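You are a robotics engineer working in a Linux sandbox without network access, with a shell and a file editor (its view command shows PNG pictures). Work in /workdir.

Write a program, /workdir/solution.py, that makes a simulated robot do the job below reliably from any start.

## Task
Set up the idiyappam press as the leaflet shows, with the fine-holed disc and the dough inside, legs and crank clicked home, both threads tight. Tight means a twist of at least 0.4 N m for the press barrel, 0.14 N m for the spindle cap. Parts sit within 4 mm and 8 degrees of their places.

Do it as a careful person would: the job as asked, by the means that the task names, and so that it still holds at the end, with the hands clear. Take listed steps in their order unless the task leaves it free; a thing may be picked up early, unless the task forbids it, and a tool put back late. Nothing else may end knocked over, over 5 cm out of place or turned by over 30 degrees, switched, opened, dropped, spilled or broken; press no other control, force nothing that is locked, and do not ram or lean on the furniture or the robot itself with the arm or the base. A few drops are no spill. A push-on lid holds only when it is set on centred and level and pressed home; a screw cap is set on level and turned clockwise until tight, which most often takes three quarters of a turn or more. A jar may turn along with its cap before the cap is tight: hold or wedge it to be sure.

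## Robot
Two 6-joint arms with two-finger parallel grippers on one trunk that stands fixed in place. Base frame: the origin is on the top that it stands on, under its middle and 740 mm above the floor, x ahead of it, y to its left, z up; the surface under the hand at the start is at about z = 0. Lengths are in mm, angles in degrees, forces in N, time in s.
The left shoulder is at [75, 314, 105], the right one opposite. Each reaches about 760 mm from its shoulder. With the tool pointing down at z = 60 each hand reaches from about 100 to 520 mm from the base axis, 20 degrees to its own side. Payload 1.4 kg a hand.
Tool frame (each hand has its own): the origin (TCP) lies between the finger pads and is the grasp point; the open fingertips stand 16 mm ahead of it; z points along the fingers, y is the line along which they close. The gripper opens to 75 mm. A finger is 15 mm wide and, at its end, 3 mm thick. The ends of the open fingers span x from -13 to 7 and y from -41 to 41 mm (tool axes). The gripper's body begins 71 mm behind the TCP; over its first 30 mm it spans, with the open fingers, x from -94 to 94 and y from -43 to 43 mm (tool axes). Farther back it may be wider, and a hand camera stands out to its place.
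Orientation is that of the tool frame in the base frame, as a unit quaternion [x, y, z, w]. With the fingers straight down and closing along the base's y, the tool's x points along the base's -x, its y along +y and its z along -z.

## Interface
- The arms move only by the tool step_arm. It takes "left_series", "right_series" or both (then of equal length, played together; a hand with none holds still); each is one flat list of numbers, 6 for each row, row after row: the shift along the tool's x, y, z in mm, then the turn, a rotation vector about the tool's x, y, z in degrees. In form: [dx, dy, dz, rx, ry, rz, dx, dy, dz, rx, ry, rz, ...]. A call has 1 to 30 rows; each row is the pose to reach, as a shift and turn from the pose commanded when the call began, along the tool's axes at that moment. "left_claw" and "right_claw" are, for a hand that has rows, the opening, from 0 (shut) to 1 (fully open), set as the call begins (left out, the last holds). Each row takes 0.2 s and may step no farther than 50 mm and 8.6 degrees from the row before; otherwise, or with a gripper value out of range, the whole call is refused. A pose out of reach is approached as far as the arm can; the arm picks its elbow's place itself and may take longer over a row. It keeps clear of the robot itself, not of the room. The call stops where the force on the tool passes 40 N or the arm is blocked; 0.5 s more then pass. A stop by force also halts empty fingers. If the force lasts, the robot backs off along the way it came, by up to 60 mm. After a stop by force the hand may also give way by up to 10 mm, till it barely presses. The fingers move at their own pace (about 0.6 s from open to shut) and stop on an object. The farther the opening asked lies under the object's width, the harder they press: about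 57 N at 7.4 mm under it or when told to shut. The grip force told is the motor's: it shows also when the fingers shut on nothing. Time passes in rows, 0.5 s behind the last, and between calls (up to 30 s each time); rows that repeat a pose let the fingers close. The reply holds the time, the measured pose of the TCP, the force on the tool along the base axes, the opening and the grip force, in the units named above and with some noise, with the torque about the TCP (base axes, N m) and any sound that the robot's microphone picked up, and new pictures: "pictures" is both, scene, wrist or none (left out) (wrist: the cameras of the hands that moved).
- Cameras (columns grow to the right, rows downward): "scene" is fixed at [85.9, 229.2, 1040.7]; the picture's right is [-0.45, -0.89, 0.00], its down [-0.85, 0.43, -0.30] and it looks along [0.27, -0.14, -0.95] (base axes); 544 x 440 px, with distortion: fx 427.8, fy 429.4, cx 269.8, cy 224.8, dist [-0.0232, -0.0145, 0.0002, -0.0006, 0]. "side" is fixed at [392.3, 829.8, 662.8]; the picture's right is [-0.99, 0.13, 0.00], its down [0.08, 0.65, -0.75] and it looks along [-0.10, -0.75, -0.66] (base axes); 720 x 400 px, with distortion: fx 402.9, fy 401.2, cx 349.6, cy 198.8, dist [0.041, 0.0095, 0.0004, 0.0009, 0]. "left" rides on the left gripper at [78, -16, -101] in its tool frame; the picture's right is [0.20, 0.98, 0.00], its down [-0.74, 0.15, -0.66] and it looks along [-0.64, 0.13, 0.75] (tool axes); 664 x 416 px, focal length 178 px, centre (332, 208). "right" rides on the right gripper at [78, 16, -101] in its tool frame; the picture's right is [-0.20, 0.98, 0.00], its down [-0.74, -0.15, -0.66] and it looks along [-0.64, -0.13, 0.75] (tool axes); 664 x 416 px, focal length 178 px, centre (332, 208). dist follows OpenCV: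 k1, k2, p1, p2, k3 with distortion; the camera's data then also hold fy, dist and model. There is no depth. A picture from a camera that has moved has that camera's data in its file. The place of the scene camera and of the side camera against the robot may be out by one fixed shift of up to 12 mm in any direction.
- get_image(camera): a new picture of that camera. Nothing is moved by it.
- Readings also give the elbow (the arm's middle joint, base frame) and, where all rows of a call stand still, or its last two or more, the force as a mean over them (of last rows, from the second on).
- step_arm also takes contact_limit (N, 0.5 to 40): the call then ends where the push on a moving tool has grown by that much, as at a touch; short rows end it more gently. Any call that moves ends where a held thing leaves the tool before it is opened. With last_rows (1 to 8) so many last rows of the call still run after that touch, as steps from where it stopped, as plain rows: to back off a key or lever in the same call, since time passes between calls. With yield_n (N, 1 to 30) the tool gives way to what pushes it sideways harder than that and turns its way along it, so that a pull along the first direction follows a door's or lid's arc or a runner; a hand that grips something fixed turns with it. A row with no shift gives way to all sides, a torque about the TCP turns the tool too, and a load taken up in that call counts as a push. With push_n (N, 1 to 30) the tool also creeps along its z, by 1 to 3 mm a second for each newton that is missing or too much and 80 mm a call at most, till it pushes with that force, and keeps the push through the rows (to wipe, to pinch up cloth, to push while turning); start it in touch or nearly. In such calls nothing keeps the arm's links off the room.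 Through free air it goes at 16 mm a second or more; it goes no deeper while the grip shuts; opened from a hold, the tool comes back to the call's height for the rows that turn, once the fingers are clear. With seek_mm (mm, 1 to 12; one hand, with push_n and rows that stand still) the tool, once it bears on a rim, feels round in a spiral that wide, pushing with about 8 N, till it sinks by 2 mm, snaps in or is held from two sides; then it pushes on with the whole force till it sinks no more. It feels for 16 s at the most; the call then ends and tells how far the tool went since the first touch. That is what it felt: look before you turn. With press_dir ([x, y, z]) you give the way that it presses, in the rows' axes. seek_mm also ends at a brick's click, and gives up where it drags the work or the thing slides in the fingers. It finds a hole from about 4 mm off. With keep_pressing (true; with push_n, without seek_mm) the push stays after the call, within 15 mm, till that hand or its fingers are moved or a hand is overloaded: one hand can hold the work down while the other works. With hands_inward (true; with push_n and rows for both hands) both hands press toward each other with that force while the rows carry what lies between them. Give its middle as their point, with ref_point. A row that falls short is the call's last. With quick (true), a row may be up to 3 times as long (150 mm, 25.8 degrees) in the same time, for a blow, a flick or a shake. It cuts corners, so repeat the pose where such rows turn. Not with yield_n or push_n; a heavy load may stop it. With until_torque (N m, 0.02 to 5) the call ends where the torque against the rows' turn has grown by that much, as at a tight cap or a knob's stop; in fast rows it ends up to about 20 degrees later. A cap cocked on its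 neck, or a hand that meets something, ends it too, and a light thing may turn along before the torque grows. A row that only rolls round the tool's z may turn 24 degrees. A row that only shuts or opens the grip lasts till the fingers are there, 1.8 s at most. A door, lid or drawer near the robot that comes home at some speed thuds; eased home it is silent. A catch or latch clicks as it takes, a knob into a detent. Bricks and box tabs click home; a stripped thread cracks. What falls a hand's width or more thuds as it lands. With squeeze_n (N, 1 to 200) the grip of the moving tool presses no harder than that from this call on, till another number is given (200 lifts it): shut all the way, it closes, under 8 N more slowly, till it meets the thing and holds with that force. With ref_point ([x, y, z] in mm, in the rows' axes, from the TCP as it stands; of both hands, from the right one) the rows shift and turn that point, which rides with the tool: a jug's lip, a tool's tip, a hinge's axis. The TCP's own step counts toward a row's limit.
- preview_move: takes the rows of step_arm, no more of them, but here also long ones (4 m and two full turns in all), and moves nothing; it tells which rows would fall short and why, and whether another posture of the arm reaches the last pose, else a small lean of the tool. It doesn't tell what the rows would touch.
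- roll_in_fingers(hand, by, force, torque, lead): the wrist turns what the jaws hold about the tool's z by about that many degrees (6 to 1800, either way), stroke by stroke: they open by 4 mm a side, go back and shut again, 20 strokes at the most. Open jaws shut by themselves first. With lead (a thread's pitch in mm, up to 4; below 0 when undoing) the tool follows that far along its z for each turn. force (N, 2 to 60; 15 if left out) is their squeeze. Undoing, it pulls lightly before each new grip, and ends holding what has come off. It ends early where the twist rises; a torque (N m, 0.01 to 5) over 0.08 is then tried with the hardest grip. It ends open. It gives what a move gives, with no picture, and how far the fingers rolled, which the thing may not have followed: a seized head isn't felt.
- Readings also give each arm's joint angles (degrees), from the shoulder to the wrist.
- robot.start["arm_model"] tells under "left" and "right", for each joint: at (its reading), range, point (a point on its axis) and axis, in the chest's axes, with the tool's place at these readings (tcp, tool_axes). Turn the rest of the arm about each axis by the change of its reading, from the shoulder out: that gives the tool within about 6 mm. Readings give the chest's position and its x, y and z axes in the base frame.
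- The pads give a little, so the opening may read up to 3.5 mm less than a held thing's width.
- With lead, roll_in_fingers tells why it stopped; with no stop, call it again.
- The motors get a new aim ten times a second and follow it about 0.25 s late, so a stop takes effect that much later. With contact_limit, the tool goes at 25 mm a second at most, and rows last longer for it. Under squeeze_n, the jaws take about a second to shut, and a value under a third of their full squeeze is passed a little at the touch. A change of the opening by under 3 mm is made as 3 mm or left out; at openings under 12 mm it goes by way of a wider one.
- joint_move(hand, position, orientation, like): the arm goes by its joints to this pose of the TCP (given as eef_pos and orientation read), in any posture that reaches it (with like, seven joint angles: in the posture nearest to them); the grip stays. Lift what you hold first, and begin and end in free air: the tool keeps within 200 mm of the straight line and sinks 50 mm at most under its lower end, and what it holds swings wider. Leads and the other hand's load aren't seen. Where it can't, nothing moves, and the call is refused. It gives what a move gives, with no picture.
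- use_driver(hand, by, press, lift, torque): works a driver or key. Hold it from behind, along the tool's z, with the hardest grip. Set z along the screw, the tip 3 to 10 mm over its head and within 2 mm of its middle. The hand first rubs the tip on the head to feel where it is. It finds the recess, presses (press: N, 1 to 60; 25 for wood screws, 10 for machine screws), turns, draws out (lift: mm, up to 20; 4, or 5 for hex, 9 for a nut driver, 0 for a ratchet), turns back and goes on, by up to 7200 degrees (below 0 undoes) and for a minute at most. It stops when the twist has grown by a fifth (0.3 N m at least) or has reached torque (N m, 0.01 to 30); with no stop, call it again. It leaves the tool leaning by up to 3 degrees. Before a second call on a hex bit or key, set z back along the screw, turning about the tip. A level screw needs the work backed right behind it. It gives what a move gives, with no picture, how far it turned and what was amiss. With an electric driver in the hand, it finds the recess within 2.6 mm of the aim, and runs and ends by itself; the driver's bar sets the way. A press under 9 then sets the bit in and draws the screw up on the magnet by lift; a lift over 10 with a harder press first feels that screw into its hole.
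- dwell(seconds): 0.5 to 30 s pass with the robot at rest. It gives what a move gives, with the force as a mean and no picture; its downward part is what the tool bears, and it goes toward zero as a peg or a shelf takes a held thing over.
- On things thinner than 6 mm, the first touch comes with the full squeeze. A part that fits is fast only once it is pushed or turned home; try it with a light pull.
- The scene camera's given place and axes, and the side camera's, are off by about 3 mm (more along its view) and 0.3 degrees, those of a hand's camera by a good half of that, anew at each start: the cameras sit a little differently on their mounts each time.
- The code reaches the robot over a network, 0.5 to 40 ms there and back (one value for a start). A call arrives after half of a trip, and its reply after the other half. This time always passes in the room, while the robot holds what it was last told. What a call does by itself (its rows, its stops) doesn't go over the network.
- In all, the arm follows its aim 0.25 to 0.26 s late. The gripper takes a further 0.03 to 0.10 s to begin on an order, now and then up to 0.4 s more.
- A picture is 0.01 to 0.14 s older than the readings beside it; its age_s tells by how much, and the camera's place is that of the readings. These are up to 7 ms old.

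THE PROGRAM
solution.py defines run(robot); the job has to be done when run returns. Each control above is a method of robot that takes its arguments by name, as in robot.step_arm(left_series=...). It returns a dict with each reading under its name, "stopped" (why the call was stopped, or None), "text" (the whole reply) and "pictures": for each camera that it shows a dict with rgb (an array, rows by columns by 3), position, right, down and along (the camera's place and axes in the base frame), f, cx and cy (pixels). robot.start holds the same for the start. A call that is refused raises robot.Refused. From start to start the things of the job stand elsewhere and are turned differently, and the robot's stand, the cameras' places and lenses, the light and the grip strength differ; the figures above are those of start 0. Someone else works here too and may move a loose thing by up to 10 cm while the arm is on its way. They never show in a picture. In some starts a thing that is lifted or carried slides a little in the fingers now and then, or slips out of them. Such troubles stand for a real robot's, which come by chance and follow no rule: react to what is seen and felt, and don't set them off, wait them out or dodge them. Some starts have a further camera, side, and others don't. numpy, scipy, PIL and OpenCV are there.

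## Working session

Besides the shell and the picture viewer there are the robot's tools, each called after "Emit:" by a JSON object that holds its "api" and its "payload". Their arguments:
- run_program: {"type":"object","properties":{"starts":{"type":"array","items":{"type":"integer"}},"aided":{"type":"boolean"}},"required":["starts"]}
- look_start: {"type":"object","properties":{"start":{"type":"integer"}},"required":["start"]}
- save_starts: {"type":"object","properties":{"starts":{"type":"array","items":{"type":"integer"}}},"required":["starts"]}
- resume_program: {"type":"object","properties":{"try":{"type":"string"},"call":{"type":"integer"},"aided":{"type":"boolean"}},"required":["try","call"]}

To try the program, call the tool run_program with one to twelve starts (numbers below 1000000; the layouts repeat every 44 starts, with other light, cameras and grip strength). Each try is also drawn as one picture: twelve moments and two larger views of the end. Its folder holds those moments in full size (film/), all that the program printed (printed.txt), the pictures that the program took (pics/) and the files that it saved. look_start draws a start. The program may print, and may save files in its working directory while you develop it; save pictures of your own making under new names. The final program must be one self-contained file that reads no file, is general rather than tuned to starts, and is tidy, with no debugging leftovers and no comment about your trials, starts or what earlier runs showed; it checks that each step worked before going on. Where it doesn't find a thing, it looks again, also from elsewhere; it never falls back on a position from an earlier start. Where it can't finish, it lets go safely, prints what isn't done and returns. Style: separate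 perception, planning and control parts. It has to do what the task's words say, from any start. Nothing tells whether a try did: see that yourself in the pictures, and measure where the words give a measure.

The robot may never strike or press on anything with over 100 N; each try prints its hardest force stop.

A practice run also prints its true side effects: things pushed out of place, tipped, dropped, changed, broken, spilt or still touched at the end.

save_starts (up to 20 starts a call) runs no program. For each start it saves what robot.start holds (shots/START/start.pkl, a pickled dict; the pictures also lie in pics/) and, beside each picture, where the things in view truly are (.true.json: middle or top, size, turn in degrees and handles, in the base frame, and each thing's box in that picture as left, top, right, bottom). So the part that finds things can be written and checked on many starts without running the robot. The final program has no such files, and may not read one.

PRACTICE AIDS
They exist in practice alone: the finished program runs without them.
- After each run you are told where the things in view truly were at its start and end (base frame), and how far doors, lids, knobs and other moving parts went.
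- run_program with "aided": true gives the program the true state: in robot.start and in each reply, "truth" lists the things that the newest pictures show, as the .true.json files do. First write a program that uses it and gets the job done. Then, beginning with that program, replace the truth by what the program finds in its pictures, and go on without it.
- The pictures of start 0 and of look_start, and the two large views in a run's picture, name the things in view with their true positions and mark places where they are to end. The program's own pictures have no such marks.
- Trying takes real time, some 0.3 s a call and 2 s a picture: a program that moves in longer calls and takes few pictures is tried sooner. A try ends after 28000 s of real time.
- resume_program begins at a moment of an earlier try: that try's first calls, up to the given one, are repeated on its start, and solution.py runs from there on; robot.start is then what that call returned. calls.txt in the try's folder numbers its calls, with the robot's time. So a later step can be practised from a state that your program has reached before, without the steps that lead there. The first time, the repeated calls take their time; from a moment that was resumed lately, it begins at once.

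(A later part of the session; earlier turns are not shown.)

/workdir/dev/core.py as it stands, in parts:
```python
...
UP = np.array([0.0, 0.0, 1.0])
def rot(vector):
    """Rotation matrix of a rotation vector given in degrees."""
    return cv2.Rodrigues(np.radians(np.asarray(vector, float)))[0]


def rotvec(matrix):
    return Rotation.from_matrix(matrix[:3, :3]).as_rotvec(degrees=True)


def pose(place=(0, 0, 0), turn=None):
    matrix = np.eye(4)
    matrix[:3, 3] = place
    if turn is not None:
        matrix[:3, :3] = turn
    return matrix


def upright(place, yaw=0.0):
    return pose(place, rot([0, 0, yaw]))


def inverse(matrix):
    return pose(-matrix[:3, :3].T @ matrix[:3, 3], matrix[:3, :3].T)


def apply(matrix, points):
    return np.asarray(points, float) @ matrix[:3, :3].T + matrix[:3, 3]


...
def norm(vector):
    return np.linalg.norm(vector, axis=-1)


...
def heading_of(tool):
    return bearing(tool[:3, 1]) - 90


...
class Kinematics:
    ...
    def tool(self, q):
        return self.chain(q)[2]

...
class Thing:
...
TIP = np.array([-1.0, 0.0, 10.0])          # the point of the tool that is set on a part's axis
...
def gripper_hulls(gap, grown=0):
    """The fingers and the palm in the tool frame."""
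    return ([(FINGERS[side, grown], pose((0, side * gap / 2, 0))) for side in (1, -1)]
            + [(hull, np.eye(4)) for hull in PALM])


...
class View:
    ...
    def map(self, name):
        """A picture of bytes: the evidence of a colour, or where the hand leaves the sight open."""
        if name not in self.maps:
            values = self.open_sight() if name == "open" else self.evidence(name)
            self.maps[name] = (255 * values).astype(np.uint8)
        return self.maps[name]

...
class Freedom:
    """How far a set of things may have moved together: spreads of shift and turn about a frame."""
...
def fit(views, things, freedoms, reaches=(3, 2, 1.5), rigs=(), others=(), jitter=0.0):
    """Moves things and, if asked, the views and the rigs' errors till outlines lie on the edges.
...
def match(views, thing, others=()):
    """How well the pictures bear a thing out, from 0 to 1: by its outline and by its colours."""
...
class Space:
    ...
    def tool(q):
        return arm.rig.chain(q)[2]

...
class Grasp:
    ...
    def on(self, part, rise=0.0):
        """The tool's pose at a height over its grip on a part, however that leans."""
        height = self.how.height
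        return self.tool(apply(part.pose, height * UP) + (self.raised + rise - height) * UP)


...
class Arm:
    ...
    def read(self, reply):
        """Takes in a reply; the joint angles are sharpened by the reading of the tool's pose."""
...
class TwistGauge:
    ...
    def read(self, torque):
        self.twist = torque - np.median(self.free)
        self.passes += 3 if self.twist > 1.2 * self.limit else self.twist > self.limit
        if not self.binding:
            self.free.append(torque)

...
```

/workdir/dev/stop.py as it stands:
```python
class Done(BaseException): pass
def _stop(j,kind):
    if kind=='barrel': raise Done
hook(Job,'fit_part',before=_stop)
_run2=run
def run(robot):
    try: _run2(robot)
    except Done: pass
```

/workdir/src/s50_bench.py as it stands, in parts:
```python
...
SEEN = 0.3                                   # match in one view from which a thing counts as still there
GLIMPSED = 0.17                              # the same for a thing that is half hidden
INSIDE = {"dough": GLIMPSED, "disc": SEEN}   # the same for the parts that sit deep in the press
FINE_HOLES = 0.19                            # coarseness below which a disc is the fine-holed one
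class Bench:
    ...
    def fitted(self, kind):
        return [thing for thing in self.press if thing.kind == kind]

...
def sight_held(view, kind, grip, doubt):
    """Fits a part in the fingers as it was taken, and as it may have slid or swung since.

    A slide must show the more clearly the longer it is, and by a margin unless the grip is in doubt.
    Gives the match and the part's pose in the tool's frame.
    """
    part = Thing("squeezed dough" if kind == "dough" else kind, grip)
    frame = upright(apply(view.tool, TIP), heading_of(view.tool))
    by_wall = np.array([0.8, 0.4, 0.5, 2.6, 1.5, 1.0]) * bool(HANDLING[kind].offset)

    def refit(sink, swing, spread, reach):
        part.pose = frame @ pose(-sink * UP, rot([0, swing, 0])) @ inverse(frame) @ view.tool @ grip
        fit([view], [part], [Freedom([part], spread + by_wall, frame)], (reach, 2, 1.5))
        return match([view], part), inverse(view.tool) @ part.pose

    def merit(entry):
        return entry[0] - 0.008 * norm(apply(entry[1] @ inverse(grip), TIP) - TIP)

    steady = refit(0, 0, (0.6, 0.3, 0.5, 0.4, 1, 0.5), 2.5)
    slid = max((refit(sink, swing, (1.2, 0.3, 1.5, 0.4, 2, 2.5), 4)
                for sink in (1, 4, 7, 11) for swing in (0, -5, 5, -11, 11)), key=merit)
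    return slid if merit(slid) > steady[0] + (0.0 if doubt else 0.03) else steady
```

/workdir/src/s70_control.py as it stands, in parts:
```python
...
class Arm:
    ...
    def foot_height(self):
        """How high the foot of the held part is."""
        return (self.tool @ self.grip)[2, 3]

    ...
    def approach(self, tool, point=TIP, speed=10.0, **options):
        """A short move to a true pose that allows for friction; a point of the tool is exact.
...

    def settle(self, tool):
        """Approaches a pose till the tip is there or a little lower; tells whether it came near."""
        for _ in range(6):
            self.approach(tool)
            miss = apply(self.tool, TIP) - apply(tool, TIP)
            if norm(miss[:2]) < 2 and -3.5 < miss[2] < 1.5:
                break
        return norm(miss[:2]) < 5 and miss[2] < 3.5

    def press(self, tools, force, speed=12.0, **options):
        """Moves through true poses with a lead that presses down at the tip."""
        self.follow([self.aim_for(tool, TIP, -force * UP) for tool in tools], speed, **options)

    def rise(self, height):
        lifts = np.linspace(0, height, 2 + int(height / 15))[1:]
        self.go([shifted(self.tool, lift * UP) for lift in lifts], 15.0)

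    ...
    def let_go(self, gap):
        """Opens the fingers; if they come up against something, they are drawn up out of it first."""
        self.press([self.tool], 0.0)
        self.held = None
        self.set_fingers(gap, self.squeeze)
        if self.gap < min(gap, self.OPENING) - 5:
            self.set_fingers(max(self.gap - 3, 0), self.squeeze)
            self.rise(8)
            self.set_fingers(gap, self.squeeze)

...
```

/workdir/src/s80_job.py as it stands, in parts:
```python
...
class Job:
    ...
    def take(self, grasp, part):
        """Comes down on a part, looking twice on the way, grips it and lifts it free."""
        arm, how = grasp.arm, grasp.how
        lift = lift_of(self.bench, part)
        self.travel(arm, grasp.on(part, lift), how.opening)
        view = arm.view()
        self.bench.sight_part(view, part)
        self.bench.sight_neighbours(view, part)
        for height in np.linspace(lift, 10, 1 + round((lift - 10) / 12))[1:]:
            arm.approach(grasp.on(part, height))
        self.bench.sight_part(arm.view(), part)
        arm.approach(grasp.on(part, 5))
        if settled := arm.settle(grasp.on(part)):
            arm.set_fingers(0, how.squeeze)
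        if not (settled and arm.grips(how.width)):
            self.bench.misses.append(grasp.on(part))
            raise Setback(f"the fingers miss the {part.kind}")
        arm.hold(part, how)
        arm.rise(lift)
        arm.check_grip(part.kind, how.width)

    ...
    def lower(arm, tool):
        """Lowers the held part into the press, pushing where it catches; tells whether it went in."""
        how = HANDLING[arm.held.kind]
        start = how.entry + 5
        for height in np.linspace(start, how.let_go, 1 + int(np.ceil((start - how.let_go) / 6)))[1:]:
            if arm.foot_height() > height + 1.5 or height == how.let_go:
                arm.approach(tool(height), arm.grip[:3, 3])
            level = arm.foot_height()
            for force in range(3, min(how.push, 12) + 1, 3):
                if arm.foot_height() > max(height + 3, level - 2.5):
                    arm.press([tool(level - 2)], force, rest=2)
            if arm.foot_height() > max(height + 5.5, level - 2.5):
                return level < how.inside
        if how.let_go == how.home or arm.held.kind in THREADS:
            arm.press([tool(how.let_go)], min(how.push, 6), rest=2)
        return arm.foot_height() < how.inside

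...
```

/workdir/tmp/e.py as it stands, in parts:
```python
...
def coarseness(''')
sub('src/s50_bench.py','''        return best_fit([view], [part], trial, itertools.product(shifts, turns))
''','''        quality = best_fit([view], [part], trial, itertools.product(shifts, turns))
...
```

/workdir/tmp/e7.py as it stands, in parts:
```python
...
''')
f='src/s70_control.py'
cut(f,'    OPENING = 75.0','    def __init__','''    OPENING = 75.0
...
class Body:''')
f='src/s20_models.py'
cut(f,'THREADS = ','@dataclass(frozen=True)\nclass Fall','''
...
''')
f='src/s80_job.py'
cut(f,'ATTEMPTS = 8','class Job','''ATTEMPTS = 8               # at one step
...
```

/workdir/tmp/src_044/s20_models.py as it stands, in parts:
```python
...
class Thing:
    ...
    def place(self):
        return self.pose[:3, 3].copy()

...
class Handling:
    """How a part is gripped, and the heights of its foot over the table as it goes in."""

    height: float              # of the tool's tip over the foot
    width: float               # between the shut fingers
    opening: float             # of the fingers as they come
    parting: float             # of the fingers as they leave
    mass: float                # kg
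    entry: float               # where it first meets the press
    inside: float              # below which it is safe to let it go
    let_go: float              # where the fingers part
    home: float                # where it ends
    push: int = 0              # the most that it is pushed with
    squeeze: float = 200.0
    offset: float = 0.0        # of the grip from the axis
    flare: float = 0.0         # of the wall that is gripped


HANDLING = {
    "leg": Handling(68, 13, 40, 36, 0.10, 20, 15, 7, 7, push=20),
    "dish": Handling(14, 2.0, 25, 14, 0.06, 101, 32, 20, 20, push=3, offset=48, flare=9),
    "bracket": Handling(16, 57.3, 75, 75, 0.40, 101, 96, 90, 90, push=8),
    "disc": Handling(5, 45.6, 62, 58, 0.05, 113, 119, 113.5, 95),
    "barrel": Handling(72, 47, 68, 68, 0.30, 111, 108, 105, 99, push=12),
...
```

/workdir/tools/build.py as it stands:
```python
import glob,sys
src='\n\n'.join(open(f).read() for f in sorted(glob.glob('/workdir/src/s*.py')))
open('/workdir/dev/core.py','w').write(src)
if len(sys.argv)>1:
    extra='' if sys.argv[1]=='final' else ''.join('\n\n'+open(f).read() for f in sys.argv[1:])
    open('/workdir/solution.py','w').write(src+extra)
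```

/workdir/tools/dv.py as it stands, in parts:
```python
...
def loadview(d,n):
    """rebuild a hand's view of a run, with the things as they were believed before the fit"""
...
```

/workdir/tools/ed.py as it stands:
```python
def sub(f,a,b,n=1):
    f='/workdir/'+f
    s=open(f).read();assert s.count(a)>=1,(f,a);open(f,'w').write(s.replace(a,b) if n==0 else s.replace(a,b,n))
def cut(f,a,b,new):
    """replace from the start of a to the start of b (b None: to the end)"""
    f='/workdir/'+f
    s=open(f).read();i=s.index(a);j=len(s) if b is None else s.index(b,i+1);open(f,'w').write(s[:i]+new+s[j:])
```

```bash
cd /workdir && export OMP_NUM_THREADS=1 && python tools/build.py && cat tmp/jb.py && cat > tmp/n2.py <<'E'
import sys;sys.path.insert(0,'tmp')
from jb import *
import re
for d in '037_start311 037_start326 040_start22 040_start23 041_start26 041_start31 043_start357 043_start71 046_start22 046_start34 035_start272 040_start25 046_start78'.split():
    L=open(f'runs/{d}/out.txt').read();s=re.search(r'=== STEP 5 disc.*?(?==== STEP|\Z)',L,re.S).group(0)
    out=[]
    for n in re.findall(r'(\d+) +sight_held',s):
        v=loadview(d,int(n));v.own_hulls=gripper_hulls(v.gap+2);grip=v.grip
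        part=Thing('disc',grip);frame=upright(apply(v.tool,TIP),heading_of(v.tool))
        def refit(sink,swing,spread,reach,others=()):
            part.pose = frame @ pose(-sink * UP, rot([0, swing, 0])) @ inverse(frame) @ v.tool @ grip
            fit([v],[part],[Freedom([part],np.array(spread),frame)],(reach,2,1.5))
            g=inverse(v.tool)@part.pose
            return round(match([v],part),2),round(norm(rotvec(g@inverse(grip))),1),round(float((v.tool@g-v.tool@grip)[2,3]),1)
        out.append((refit(0,0,(0.6,0.3,0.5,0.4,1,0.5),2.5),max(refit(k,0,(1.2,0.3,1.5,0.4,2,2.5),4) for k in (1,4,7)),max(refit(k,0,(1.2,0.3,1.5,0.4,.5,2.5),4) for k in (1,4,7))))
    print(d,[[tuple(map(float,x)) for x in o] for o in out])
E
python tmp/n2.py
```

```text
import sys;sys.path.insert(0,'/workdir/tools')
from dv import *
import core
class U(pickle.Unpickler):
    def find_class(s,mod,name):
        return getattr(core,name) if hasattr(core,name) and not mod.startswith(('numpy','collections','builtins')) else super().find_class(mod,name)
def load(f): return U(open(f,'rb')).load()
def calls(d):
    f=open(f'/workdir/runs/{d}/rec.pkl','rb');R={}
    while True:
        try: n,name,kw,r=pickle.load(f)
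        except EOFError: return R
        R[n]=(name,kw,r)
def can(r,h):
    sg=1 if h=='right' else -1
    return (np.array(r[h+'_joint angles'])[[0,1,3,4,5,6]]-(0,0,90,0,90,0))*(sg,1,1,1,sg,sg)
def true_bench(s,P,arms=('left','right')):
    """a job with the true things of a saved start"""
    T={}
    for f in glob.glob(f'/workdir/shots/{s}/pics/*.true.json'):
        L=json.load(open(f));L=L if isinstance(L,list) else next(v for v in L.values() if isinstance(v,list))
        for t in L: T[t['name'],tuple(t['centre'])]=t
    S=pickle.load(open(f'/workdir/shots/{s}/start.pkl','rb'))
    class R: start=S
    j=Job(R);p=S['pictures']['scene'];v=View(p,Rig(camera_pose(p)));b=Bench(v,Thing('leaflet',P));th=from_truth(T.values())
    off=[t for t in th if t.kind=='board'][0].place-b.board.place
    for t in b.things: t.pose=shifted(t.pose,off)
    b.loose=[t for t in th if t.kind in KIT and (t.kind!='disc' or 'fine' in t.name)];b.spares=[t for t in th if t.kind=='disc' and 'fine' not in t.name]
    b.note_stands();j.bench=b;j.arms=[a for a in j.body.arms if has_room(a,b.leaflet)];j.leaflet=b.leaflet
    return j
037_start311 [[(0.59, 1.1, -0.3), (0.61, 0.9, -0.9), (0.6, 0.5, -1.3)], [(0.58, 1.2, -0.2), (0.62, 4.2, -1.7), (0.6, 0.5, -1.0)]]
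037_start326 [[(0.64, 0.3, -0.7), (0.68, 0.4, -1.7), (0.67, 0.2, -1.6)], [(0.66, 0.8, -0.8), (0.73, 4.3, -1.9), (0.71, 0.2, -1.8)]]
040_start22 [[(0.68, 0.4, -0.5), (0.73, 5.0, -2.0), (0.68, 0.4, -1.0)], [(0.69, 0.4, -0.4), (0.69, 0.6, -1.1), (0.69, 0.6, -1.1)]]
040_start23 [[(0.65, 1.3, -0.6), (0.68, 4.0, -2.0), (0.59, 1.3, -0.6)], [(0.59, 1.0, -0.5), (0.66, 4.0, -1.9), (0.57, 1.2, -0.4)]]
041_start26 [[(0.63, 1.2, -1.0), (0.65, 4.5, -2.4), (0.66, 0.1, -2.3)], [(0.59, 1.0, -0.9), (0.67, 4.4, -2.1), (0.64, 0.1, -2.4)]]
041_start31 [[(0.72, 0.8, -0.6), (0.75, 0.9, -1.3), (0.75, 0.8, -1.5)], [(0.61, 0.8, -0.5), (0.66, 4.5, -1.8), (0.63, 0.8, -1.5)]]
043_start357 [[(0.7, 0.8, -0.5), (0.72, 0.7, -1.2), (0.72, 0.6, -1.3)], [(0.67, 0.8, -0.3), (0.71, 4.8, -1.9), (0.69, 0.6, -1.0)]]
043_start71 []
046_start22 [[(0.68, 0.3, -0.3), (0.69, 0.3, -0.8), (0.69, 0.2, -0.8)], [(0.67, 0.4, -0.3), (0.68, 0.3, -0.7), (0.68, 0.2, -0.8)]]
046_start34 [[(0.62, 1.0, -0.2), (0.61, 3.8, -1.6), (0.54, 1.6, -0.3)], [(0.59, 0.5, -0.0), (0.65, 4.4, -1.2), (0.61, 0.3, -0.4)]]
035_start272 [[(0.57, 4.1, 0.4), (0.59, 4.5, 0.6), (0.46, 1.9, 1.4)], [(0.45, 4.1, 0.2), (0.49, 4.9, 0.1), (0.37, 0.6, -1.5)]]
040_start25 [[(0.69, 3.4, 0.5), (0.69, 4.3, 0.2), (0.62, 1.6, 1.9)], [(0.76, 3.6, 0.5), (0.77, 4.2, 0.3), (0.67, 1.5, 1.9)]]
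046_start78 [[(0.61, 0.7, -0.1), (0.62, 4.5, -1.4), (0.62, 0.4, -0.5)], [(0.65, 0.6, 0.1), (0.65, 0.5, -0.2), (0.65, 0.4, -0.3)]]
```

```bash
cd /workdir && cp -r src tmp/src_046 && cat > tmp/e1.py <<'E'
import sys;sys.path.insert(0,'tools')
from ed import *
sub('src/s50_bench.py','''INSIDE = {"dough": GLIMPSED, "disc": SEEN}   # the same for the parts that sit deep in the press''',
'''INSIDE = {"dough": GLIMPSED, "disc": 0.38}   # the same for the parts that sit deep in the press''')
sub('src/s50_bench.py','''    return slid if merit(slid) > steady[0] + (0.0 if doubt else 0.03) else steady
''','''    quality, fitted = slid if merit(slid) > steady[0] + (0.0 if doubt else 0.03) else steady
    if kind == "disc":                         # its lean hardly shows, and does not matter
        fitted[:3, :3] = grip[:3, :3]
    return quality, fitted
''')
sub('src/s20_models.py','''    flare: float = 0.0         # of the wall that is gripped
''','''    flare: float = 0.0         # of the wall that is gripped

    @property
    def hangs(self):
        """Whether it still hangs free when the fingers part, and falls into its place."""
        return self.let_go > self.entry
''')
cut('src/s70_control.py','    def settle(self, tool):','    def press(self, tools','''    def settle(self, tool, point=TIP, slack=2.0):
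        """Approaches a pose till a point of the tool is there or a little lower; gives its miss."""
        for _ in range(6):
            self.approach(tool, point)
            miss = apply(self.tool, point) - apply(tool, point)
            if norm(miss[:2]) < slack and -3.5 < miss[2] < 1.5:
                break
        return miss

''')
sub('src/s70_control.py','''        self.press([self.tool], 0.0)
        self.held = None
''','''        if not (self.held and self.how.hangs):
            self.press([self.tool], 0.0)
        self.held = None
''')
sub('src/s80_job.py','''        if settled := arm.settle(grasp.on(part)):
''','''        miss = arm.settle(grasp.on(part))
        if settled := norm(miss[:2]) < 5 and miss[2] < 3.5:
''')
sub('src/s80_job.py','''        how = HANDLING[arm.held.kind]
        start = how.entry + 5
''','''        how = HANDLING[arm.held.kind]
        if how.hangs:
            miss = arm.settle(tool(how.let_go), arm.grip[:3, 3], 0.8)
            return norm(miss[:2]) < 1.6 and arm.foot_height() < how.inside
        start = how.entry + 5
''')
E
python tmp/e1.py && cat tools/ed.py && grep -n "let_go(" src/*.py
```

```text
def sub(f,a,b,n=1):
    f='/workdir/'+f
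    s=open(f).read();assert s.count(a)>=1,(f,a);open(f,'w').write(s.replace(a,b) if n==0 else s.replace(a,b,n))
def cut(f,a,b,new):
    """replace from the start of a to the start of b (b None: to the end)"""
    f='/workdir/'+f
    s=open(f).read();i=s.index(a);j=len(s) if b is None else s.index(b,i+1);open(f,'w').write(s[:i]+new+s[j:])
src/s70_control.py:197:    def let_go(self, gap):
src/s80_job.py:142:        arm.let_go(arm.how.parting)
src/s80_job.py:181:        arm.let_go(how.parting)
src/s80_job.py:268:            arm.let_go(how.opening)
src/s80_job.py:319:                arm.let_go(arm.gap + 15)
```

```bash
cd /workdir && cat > tmp/e2.py <<'E'
import sys;sys.path.insert(0,'tools')
from ed import *
sub('src/s70_control.py','''    def let_go(self, gap):
        """Opens the fingers; if they come up against something, they are drawn up out of it first."""
        if not (self.held and self.how.hangs):
''','''    def let_go(self, gap, ease_off=True):
        """Opens the fingers; if they come up against something, they are drawn up out of it first."""
        if ease_off:
''')
sub('src/s80_job.py','''        arm.let_go(how.parting)
        arm.rise(max''','''        arm.let_go(how.parting, ease_off=not how.hangs)
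        arm.rise(max''')
E
python tmp/e2.py && python tools/build.py dev/wrap.py dev/stop.py
```

```text
(no output)
```

Emit:
{"api": "run_program", "payload": {"starts": [34,78,122,311,29,22], "aided": true}}

```text
start 34: the program ran to its end; ended at 483 s after 258 calls; force stops 0; side effects: none; picture: runs/047_start34/film.png
truly, at the start (base frame, mm): round press board middle [363.0, 68.0, 10.0], turned -85.0 degrees; noodle dish middle [312.0, 451.0, 14.0], turned -95.0 degrees; three-cornered bracket middle [305.0, 298.0, 15.0], turned -95.0 degrees; fine-holed disc middle [255.0, -172.0, 16.0], turned -98.0 degrees; rice dough roll middle [356.0, -97.0, 31.0], turned -98.0 degrees; brass piston middle [340.0, -174.0, 16.0], turned -98.0 degrees; press leg middle [451.0, 460.0, 54.0], turned -95.0 degrees; press leg middle [447.0, 405.0, 54.0], turned -95.0 degrees; press leg middle [442.0, 350.0, 54.0], turned -95.0 degrees; press barrel middle [437.0, -133.0, 44.0], turned -98.0 degrees; spindle cap middle [421.0, -246.0, 39.0], turned -98.0 degrees; press crank middle [325.0, -280.0, 23.0], turned -98.0 degrees; dark tray middle [345.0, 363.0, 10.0], turned -95.0 degrees; dark tray middle [341.0, -204.0, 7.0], turned -98.0 degrees; slotted disc middle [244.0, -251.0, 16.0], turned -98.0 degrees; star-holed disc middle [266.0, -93.0, 16.0], turned -98.0 degrees
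truly, at the end (base frame, mm): round press board middle [363.0, 68.0, 10.0], turned -86.0 degrees; noodle dish middle [362.0, 70.0, 30.0], turned 138.0 degrees; three-cornered bracket middle [378.0, 70.0, 101.0], turned -86.0 degrees; fine-holed disc middle [363.0, 69.0, 97.0], turned -81.0 degrees; rice dough roll middle [356.0, -97.0, 31.0], turned -98.0 degrees; brass piston middle [340.0, -174.0, 16.0], turned -98.0 degrees; press leg middle [336.0, 12.0, 54.0], turned -163.0 degrees; press leg middle [328.0, 120.0, 54.0], turned -143.0 degrees; press leg middle [425.0, 73.0, 54.0], turned -45.0 degrees; press barrel middle [437.0, -133.0, 44.0], turned -98.0 degrees; spindle cap middle [421.0, -246.0, 39.0], turned -98.0 degrees; press crank middle [325.0, -280.0, 23.0], turned -98.0 degrees; star-holed disc middle [266.0, -93.0, 16.0], turned -98.0 degrees; press leaflet middle [616.0, 62.0, 133.0], turned -90.0 degrees; dark tray middle [341.0, -204.0, 7.0], turned -98.0 degrees; dark tray middle [345.0, 363.0, 10.0], turned -95.0 degrees
Setback (set in leg 1): stopped in row 15 (left hand): the held thing left the tool; the commanded pose is now the measured one
TIPPED 94 press leg [376.0, 90.0, 28.0] 92
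SLID? 185 dish [ -2.   -1.5 -10.3] 7

start 78: the program ran to its end; ended at 340 s after 212 calls; force stops 0; side effects: none; picture: runs/047_start78/film.png
truly, at the start (base frame, mm): round press board middle [363.0, 68.0, 10.0], turned -85.0 degrees; noodle dish middle [312.0, 451.0, 14.0], turned -95.0 degrees; three-cornered bracket middle [305.0, 298.0, 15.0], turned -95.0 degrees; fine-holed disc middle [255.0, -172.0, 16.0], turned -98.0 degrees; rice dough roll middle [356.0, -97.0, 31.0], turned -98.0 degrees; brass piston middle [340.0, -174.0, 16.0], turned -98.0 degrees; press leg middle [451.0, 460.0, 54.0], turned -95.0 degrees; press leg middle [447.0, 405.0, 54.0], turned -95.0 degrees; press leg middle [442.0, 350.0, 54.0], turned -95.0 degrees; press barrel middle [437.0, -133.0, 44.0], turned -98.0 degrees; spindle cap middle [421.0, -246.0, 39.0], turned -98.0 degrees; press crank middle [325.0, -280.0, 23.0], turned -98.0 degrees; dark tray middle [345.0, 363.0, 10.0], turned -95.0 degrees; dark tray middle [341.0, -204.0, 7.0], turned -98.0 degrees; slotted disc middle [244.0, -251.0, 16.0], turned -98.0 degrees; star-holed disc middle [266.0, -93.0, 16.0], turned -98.0 degrees
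truly, at the end (base frame, mm): round press board middle [363.0, 68.0, 10.0], turned -85.0 degrees; noodle dish middle [361.0, 69.0, 30.0], turned 136.0 degrees; three-cornered bracket middle [378.0, 70.0, 101.0], turned -85.0 degrees; fine-holed disc middle [363.0, 69.0, 97.0], turned -82.0 degrees; rice dough roll middle [356.0, -97.0, 31.0], turned -98.0 degrees; brass piston middle [340.0, -174.0, 16.0], turned -98.0 degrees; press leg middle [328.0, 120.0, 54.0], turned -152.0 degrees; press leg middle [336.0, 13.0, 54.0], turned -157.0 degrees; press leg middle [425.0, 73.0, 54.0], turned -135.0 degrees; press barrel middle [437.0, -133.0, 44.0], turned -98.0 degrees; spindle cap middle [421.0, -246.0, 39.0], turned -98.0 degrees; press crank middle [325.0, -280.0, 23.0], turned -98.0 degrees; star-holed disc middle [266.0, -93.0, 16.0], turned -98.0 degrees; press leaflet middle [616.0, 62.0, 133.0], turned -90.0 degrees; dark tray middle [341.0, -204.0, 7.0], turned -98.0 degrees; dark tray middle [345.0, 363.0, 10.0], turned -95.0 degrees

start 122: the program ran to its end; ended at 342 s after 213 calls; force stops 0; side effects: none; picture: runs/047_start122/film.png
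truly, at the start (base frame, mm): round press board middle [363.0, 68.0, 10.0], turned -85.0 degrees; noodle dish middle [312.0, 451.0, 14.0], turned -95.0 degrees; three-cornered bracket middle [305.0, 298.0, 15.0], turned -95.0 degrees; fine-holed disc middle [255.0, -172.0, 16.0], turned -98.0 degrees; rice dough roll middle [356.0, -97.0, 31.0], turned -98.0 degrees; brass piston middle [340.0, -174.0, 16.0], turned -98.0 degrees; press leg middle [451.0, 460.0, 54.0], turned -95.0 degrees; press leg middle [447.0, 405.0, 54.0], turned -95.0 degrees; press leg middle [442.0, 350.0, 54.0], turned -95.0 degrees; press barrel middle [437.0, -133.0, 44.0], turned -98.0 degrees; spindle cap middle [421.0, -246.0, 39.0], turned -98.0 degrees; press crank middle [325.0, -280.0, 23.0], turned -98.0 degrees; dark tray middle [345.0, 363.0, 10.0], turned -95.0 degrees; dark tray middle [341.0, -204.0, 7.0], turned -98.0 degrees; slotted disc middle [244.0, -251.0, 16.0], turned -98.0 degrees; star-holed disc middle [266.0, -93.0, 16.0], turned -98.0 degrees
truly, at the end (base frame, mm): round press board middle [363.0, 68.0, 10.0], turned -85.0 degrees; noodle dish middle [364.0, 69.0, 30.0], turned -135.0 degrees; three-cornered bracket middle [378.0, 70.0, 101.0], turned -86.0 degrees; fine-holed disc middle [362.0, 68.0, 97.0], turned -81.0 degrees; rice dough roll middle [356.0, -97.0, 31.0], turned -98.0 degrees; brass piston middle [340.0, -174.0, 16.0], turned -98.0 degrees; press leg middle [328.0, 119.0, 54.0], turned -153.0 degrees; press leg middle [336.0, 12.0, 54.0], turned -158.0 degrees; press leg middle [425.0, 73.0, 54.0], turned -135.0 degrees; press barrel middle [437.0, -133.0, 44.0], turned -98.0 degrees; spindle cap middle [421.0, -246.0, 39.0],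 turned -98.0 degrees; press crank middle [325.0, -280.0, 23.0], turned -98.0 degrees; star-holed disc middle [266.0, -93.0, 16.0], turned -98.0 degrees; press leaflet middle [616.0, 62.0, 133.0], turned -90.0 degrees; dark tray middle [341.0, -204.0, 7.0], turned -98.0 degrees; dark tray middle [345.0, 363.0, 10.0], turned -95.0 degrees

start 311: the program ran to its end; ended at 362 s after 222 calls; force stops 0; side effects: none; picture: runs/047_start311/film.png
truly, at the start (base frame, mm): round press board middle [344.0, -40.0, 10.0], turned -92.0 degrees; noodle dish middle [324.0, 313.0, 14.0], turned -92.0 degrees; three-cornered bracket middle [325.0, 160.0, 15.0], turned -92.0 degrees; fine-holed disc middle [228.0, -287.0, 16.0], turned -87.0 degrees; rice dough roll middle [313.0, -195.0, 31.0], turned -87.0 degrees; brass piston middle [312.0, -273.0, 16.0], turned -87.0 degrees; press leg middle [462.0, 329.0, 54.0], turned -92.0 degrees; press leg middle [460.0, 274.0, 54.0], turned -92.0 degrees; press leg middle [459.0, 219.0, 54.0], turned -92.0 degrees; press barrel middle [399.0, -215.0, 44.0], turned -87.0 degrees; spindle cap middle [405.0, -328.0, 39.0], turned -87.0 degrees; press crank middle [318.0, -380.0, 23.0], turned -87.0 degrees; dark tray middle [361.0, 227.0, 10.0], turned -92.0 degrees; dark tray middle [319.0, -303.0, 7.0], turned -87.0 degrees; slotted disc middle [232.0, -367.0, 16.0], turned -87.0 degrees; star-holed disc middle [224.0, -207.0, 16.0], turned -87.0 degrees
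truly, at the end (base frame, mm): round press board middle [343.0, -39.0, 10.0], turned -93.0 degrees; noodle dish middle [343.0, -38.0, 30.0], turned -115.0 degrees; three-cornered bracket middle [359.0, -40.0, 101.0], turned -93.0 degrees; fine-holed disc middle [343.0, -39.0, 97.0], turned -20.0 degrees; rice dough roll middle [313.0, -195.0, 31.0], turned -87.0 degrees; brass piston middle [312.0, -273.0, 16.0], turned -87.0 degrees; press leg middle [310.0, -91.0, 54.0], turned -154.0 degrees; press leg middle [315.0, 16.0, 54.0], turned -137.0 degrees; press leg middle [405.0, -42.0, 54.0], turned -126.0 degrees; press barrel middle [399.0, -215.0, 44.0], turned -87.0 degrees; spindle cap middle [405.0, -328.0, 39.0], turned -87.0 degrees; press crank middle [318.0, -380.0, 23.0], turned -87.0 degrees; star-holed disc middle [224.0, -207.0, 16.0], turned -87.0 degrees; press leaflet middle [617.0, -8.0, 133.0], turned -91.0 degrees; dark tray middle [319.0, -303.0, 7.0], turned -87.0 degrees; dark tray middle [361.0, 227.0, 10.0], turned -92.0 degrees

start 29: the program ran to its end; ended at 345 s after 215 calls; force stops 0; side effects: none; picture: runs/047_start29/film.png
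truly, at the start (base frame, mm): round press board middle [360.0, 63.0, 10.0], turned -74.0 degrees; noodle dish middle [276.0, 466.0, 14.0], turned -103.0 degrees; three-cornered bracket middle [248.0, 316.0, 15.0], turned -103.0 degrees; fine-holed disc middle [244.0, -189.0, 16.0], turned -93.0 degrees; rice dough roll middle [337.0, -105.0, 31.0], turned -93.0 degrees; brass piston middle [329.0, -183.0, 16.0], turned -93.0 degrees; press leg middle [415.0, 455.0, 54.0], turned -103.0 degrees; press leg middle [403.0, 402.0, 54.0], turned -103.0 degrees; press leg middle [391.0, 348.0, 54.0], turned -103.0 degrees; press barrel middle [421.0, -133.0, 44.0], turned -93.0 degrees; spindle cap middle [416.0, -247.0, 39.0], turned -93.0 degrees; press crank middle [324.0, -290.0, 23.0], turned -93.0 degrees; dark tray middle [333.0, -213.0, 7.0], turned -93.0 degrees; dark tray middle [297.0, 375.0, 10.0], turned -103.0 degrees; slotted disc middle [240.0, -269.0, 16.0], turned -93.0 degrees; star-holed disc middle [247.0, -109.0, 16.0], turned -93.0 degrees
truly, at the end (base frame, mm): round press board middle [360.0, 63.0, 10.0], turned -74.0 degrees; noodle dish middle [360.0, 65.0, 30.0], turned -145.0 degrees; three-cornered bracket middle [357.0, 48.0, 101.0], turned 166.0 degrees; fine-holed disc middle [361.0, 63.0, 97.0], turned -73.0 degrees; rice dough roll middle [337.0, -105.0, 31.0], turned -93.0 degrees; brass piston middle [329.0, -183.0, 16.0], turned -93.0 degrees; press leg middle [316.0, 106.0, 54.0], turned -162.0 degrees; press leg middle [346.0, 3.0, 54.0], turned -149.0 degrees; press leg middle [420.0, 81.0, 54.0], turned -141.0 degrees; press barrel middle [421.0, -133.0, 44.0], turned -93.0 degrees; spindle cap middle [416.0, -247.0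, 39.0], turned -93.0 degrees; press crank middle [324.0, -290.0, 23.0], turned -93.0 degrees; press leaflet middle [596.0, 71.0, 133.0], turned -91.0 degrees; star-holed disc middle [247.0, -109.0, 16.0], turned -93.0 degrees; dark tray middle [333.0, -213.0, 7.0], turned -93.0 degrees; dark tray middle [297.0, 375.0, 10.0], turned -103.0 degrees

start 22: the program ran to its end; ended at 346 s after 214 calls; force stops 0; side effects: none; picture: runs/047_start22/film.png
truly, at the start (base frame, mm): round press board middle [365.0, 75.0, 10.0], turned -81.0 degrees; noodle dish middle [283.0, 448.0, 14.0], turned -99.0 degrees; three-cornered bracket middle [263.0, 296.0, 15.0], turned -99.0 degrees; fine-holed disc middle [259.0, -169.0, 16.0], turned -95.0 degrees; rice dough roll middle [357.0, -90.0, 31.0], turned -95.0 degrees; brass piston middle [345.0, -167.0, 16.0], turned -95.0 degrees; press leg middle [422.0, 445.0, 54.0], turned -99.0 degrees; press leg middle [413.0, 391.0, 54.0], turned -99.0 degrees; press leg middle [404.0, 337.0, 54.0], turned -99.0 degrees; press barrel middle [439.0, -121.0, 44.0], turned -95.0 degrees; spindle cap middle [429.0, -234.0, 39.0], turned -95.0 degrees; press crank middle [335.0, -274.0, 23.0], turned -95.0 degrees; dark tray middle [308.0, 358.0, 10.0], turned -99.0 degrees; dark tray middle [347.0, -197.0, 7.0], turned -95.0 degrees; slotted disc middle [252.0, -249.0, 16.0], turned -95.0 degrees; star-holed disc middle [266.0, -90.0, 16.0], turned -95.0 degrees
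truly, at the end (base frame, mm): round press board middle [365.0, 75.0, 10.0], turned -81.0 degrees; noodle dish middle [364.0, 75.0, 30.0], turned -138.0 degrees; three-cornered bracket middle [380.0, 77.0, 101.0], turned -81.0 degrees; fine-holed disc middle [365.0, 74.0, 97.0], turned -66.0 degrees; rice dough roll middle [357.0, -90.0, 31.0], turned -95.0 degrees; brass piston middle [345.0, -167.0, 16.0], turned -95.0 degrees; press leg middle [325.0, 122.0, 54.0], turned -155.0 degrees; press leg middle [343.0, 16.0, 54.0], turned -159.0 degrees; press leg middle [426.0, 85.0, 54.0], turned -135.0 degrees; press barrel middle [439.0, -121.0, 44.0], turned -95.0 degrees; spindle cap middle [429.0, -234.0, 39.0], turned -95.0 degrees; press crank middle [335.0, -274.0, 23.0], turned -95.0 degrees; star-holed disc middle [266.0, -90.0, 16.0], turned -95.0 degrees; press leaflet middle [620.0, 36.0, 133.0], turned -90.0 degrees; dark tray middle [347.0, -197.0, 7.0], turned -95.0 degrees; dark tray middle [308.0, 358.0, 10.0], turned -99.0 degrees
```

```bash
cd /workdir && for s in 34 78 122 311 29 22; do echo "-- $s"; awk '/STEP 5 disc/{f=1} /STEP 6/{f=0} f' runs/047_start$s/out.txt | grep -E "approach z 113|sight_fitted|sight_held|TRUE" | cut -c1-140 | tail -n +3; done
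```

```text
-- 34
 251  sight_held 0.56 [0.  0.4 0. ] [0. 0. 0.]
 251  TRUE-taken [ 0.8  0.7 -1.2] tilt 1 0.65 TRUE-grip [ 0.5  0.4 -1.2] 0.65
 252  approach z 113.5 miss [-0.7 -1.3  0.8] [ 0.3  0.4 -0.1] F [2.4 2.9 1.8] gap 45.6
 253  approach z 113.5 miss [0.3 0.9 0.3] [ 0.7  0.1 -0.1] F [ 0.6  0.  -0.2] gap 45.6
 254  approach z 113.5 miss [0.2 0.5 0.2] [ 0.4  0.4 -0. ] F [-2.5 -2.2 -1.7] gap 45.6
 258  sight_fitted 0.55 disc@[367.6  69.8  96.4] err[4.6 0.8 1.4] yaw-0.0 tilt 1.4/0 off [-0.2 -0.7  1.4]
-- 78
 207  sight_held 0.61 [ 0.3 -0.  -0.2] [0. 0. 0.]
 207  TRUE-taken [ 0.1 -0.  -1.1] tilt 0 0.26 TRUE-grip [-0.1  0.2 -0.8] 0.26
 208  approach z 113.5 miss [0.2 0.2 1.1] [ 0.1 -0.1  0.1] F [4.9 5.2 3.1] gap 45.6
 212  sight_fitted 0.59 disc@[358.   75.7  94.9] err[-5.   6.7 -0.1] yaw-0.0 tilt 1.8/0 off [ 1.3  0.2 -0.1]
-- 122
 208  sight_held 0.69 [ 0.3 -0.  -0.2] [0. 0. 0.]
 208  TRUE-taken [-0.7  0.3 -0.5] tilt 0 0.41 TRUE-grip [-0.9  0.5 -0.3] 0.41
 209  approach z 113.5 miss [0.2 0.2 1. ] [ 0.   0.1 -0.1] F [5.5 5.6 3.6] gap 45.6
 213  sight_fitted 0.71 disc@[350.6  65.2  94.2] err[-11.4  -2.8  -0.8] yaw0.0 tilt 1.0/0 off [ 0.4  0.1 -0.8]
-- 311
 213  sight_held 0.56 [ 0.2  0.1 -0.1] [0. 0. 0.]
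 213  TRUE-taken [ 0.6 -0.2 -0.5] tilt 1 0.29 TRUE-grip [ 0.4 -0.2 -0.3] 0.29
 214  approach z 113.5 miss [-0.2  0.1  2.4] [-0.2 -0.2 -0.1] F [5.  3.  2.1] gap 46.0
 215  approach z 113.5 miss [-0.5  0.4  2.1] [-0.1 -0.3 -0.1] F [-1.3 -2.7  2.2] gap 46.0
 216  approach z 113.5 miss [-0.1  0.3  2.2] [ 0.  -0.2 -0.2] F [-0.5 -1.5  2.3] gap 46.0
 217  approach z 113.5 miss [-0.1  0.3  2.2] [ 0.1 -0.1 -0.2] F [-1.   1.1  3.9] gap 46.0
 218  approach z 113.5 miss [-0.2  0.3  2.1] [ 0.1 -0.1 -0.2] F [0.9 2.4 4.3] gap 46.0
 219  approach z 113.5 miss [-0.1  0.4  2.2] [ 0.1 -0.1 -0.2] F [-0.4  1.9  4.3] gap 46.0
 222  sight_fitted 0.57 disc@[344.2 -34.4  94. ] err[ 1.2  4.6 -1. ] yaw-0.0 tilt 1.7/0 off [ 0.4  0.3 -1. ]
-- 29
 205  sight_held 0.58 [ 0.3 -0.2 -0.1] [0. 0. 0.]
 205  TRUE-taken [ 0.3 -0.3 -1.2] tilt 1 0.27 TRUE-grip [ 0.3  0.1 -1.1] 0.27
 206  approach z 113.5 miss [-0.2  0.8  2.8] [ 0.3 -0.3 -0.1] F [4.  5.6 2.6] gap 45.8
 207  approach z 113.5 miss [-0.2  0.9  2.4] [ 0.3 -0.3 -0.1] F [1.4 3.6 6.1] gap 45.8
 208  approach z 113.5 miss [-0.5  1.1  2.3] [ 0.6 -0.1 -0.1] F [3.9 3.9 6.4] gap 45.8
 209  approach z 113.5 miss [-0.5  1.2  2.3] [ 0.6  0.  -0.1] F [-1.6  0.6  2.3] gap 45.8
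 210  approach z 113.5 miss [-0.5  1.   2.2] [ 0.6  0.  -0.1] F [-2.4 -1.1  1. ] gap 45.8
 211  approach z 113.5 miss [-0.5  1.   2.2] [ 0.6  0.1 -0.1] F [1.1 1.1 4. ] gap 45.8
 215  sight_fitted 0.61 disc@[370.4  59.8  95. ] err[ 9.4 -3.2 -0. ] yaw-0.0 tilt 0.8/0 off [ 0.2  0.2 -0. ]
-- 22
 209  sight_held 0.72 [-0.1 -0.1 -1.5] [0. 0. 0.]
 209  TRUE-taken [-0.5 -1.1  0.2] tilt 0 0.21 TRUE-grip [-0.4 -0.9  1.8] 0.21
 210  approach z 113.5 miss [-0.2 -0.8 -0.1] [ 0.1 -0.3 -0. ] F [ 3.8 -2.3  1.7] gap 45.8
 211  approach z 113.5 miss [-0.2 -0.3 -0.2] [-0.2 -0.1 -0. ] F [ 2.4 -2.7  0.4] gap 45.8
 214  sight_fitted 0.78 disc@[369.9  64.   93.3] err[  4.9 -10.   -1.7] yaw-0.0 tilt 0.5/0 off [ 1.3 -0.6 -1.7]
```

```bash
cd /workdir && python - <<'E'
import sys;sys.path.insert(0,'tools')
from ed import *
sub('src/s20_models.py','113, 119, 113.5, 95)','113, 119, 114.5, 95)')
E
python tools/build.py final && awk 'length>108' solution.py | wc -l && python - <<'E'
import ast,re,collections
s=open('/workdir/solution.py').read();t=ast.parse(s)
names=collections.Counter(re.findall(r'[A-Za-z_]\w*',s))
for n in ast.walk(t):
    if isinstance(n,(ast.FunctionDef,ast.ClassDef)) and names[n.name]<2: print('unused',n.name)
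    if isinstance(n,ast.Name) and isinstance(n.ctx,ast.Store) and names[n.id]<2: print('unused',n.id)
print(len(s.split('\n')))
E
head -22 solution.py; cp -r src tmp/src_048
```

```text
0
unused run
2353
"""Sets up an idiyappam press with a two-armed robot, following the leaflet.

The things are found by fitting the outlines of simple solids to the pictures. The same fit
learns the errors of the cameras and the arms, first from a look round the table and then anew
from a close view before each grip and each insertion. A step counts as done when it has been
seen, heard or felt to be; after a setback the table is looked over again and the step repeated.

Lengths are in mm, angles in degrees, forces in N; poses are 4x4 matrices in the base frame.
The file is laid out as geometry, models of the things, perception, planning, control, the job.
"""
import collections
import contextlib
import copy
import functools
import itertools
from dataclasses import dataclass, field, replace

import cv2
import numpy as np
from scipy.spatial import ConvexHull
from scipy.spatial.transform import Rotation
```

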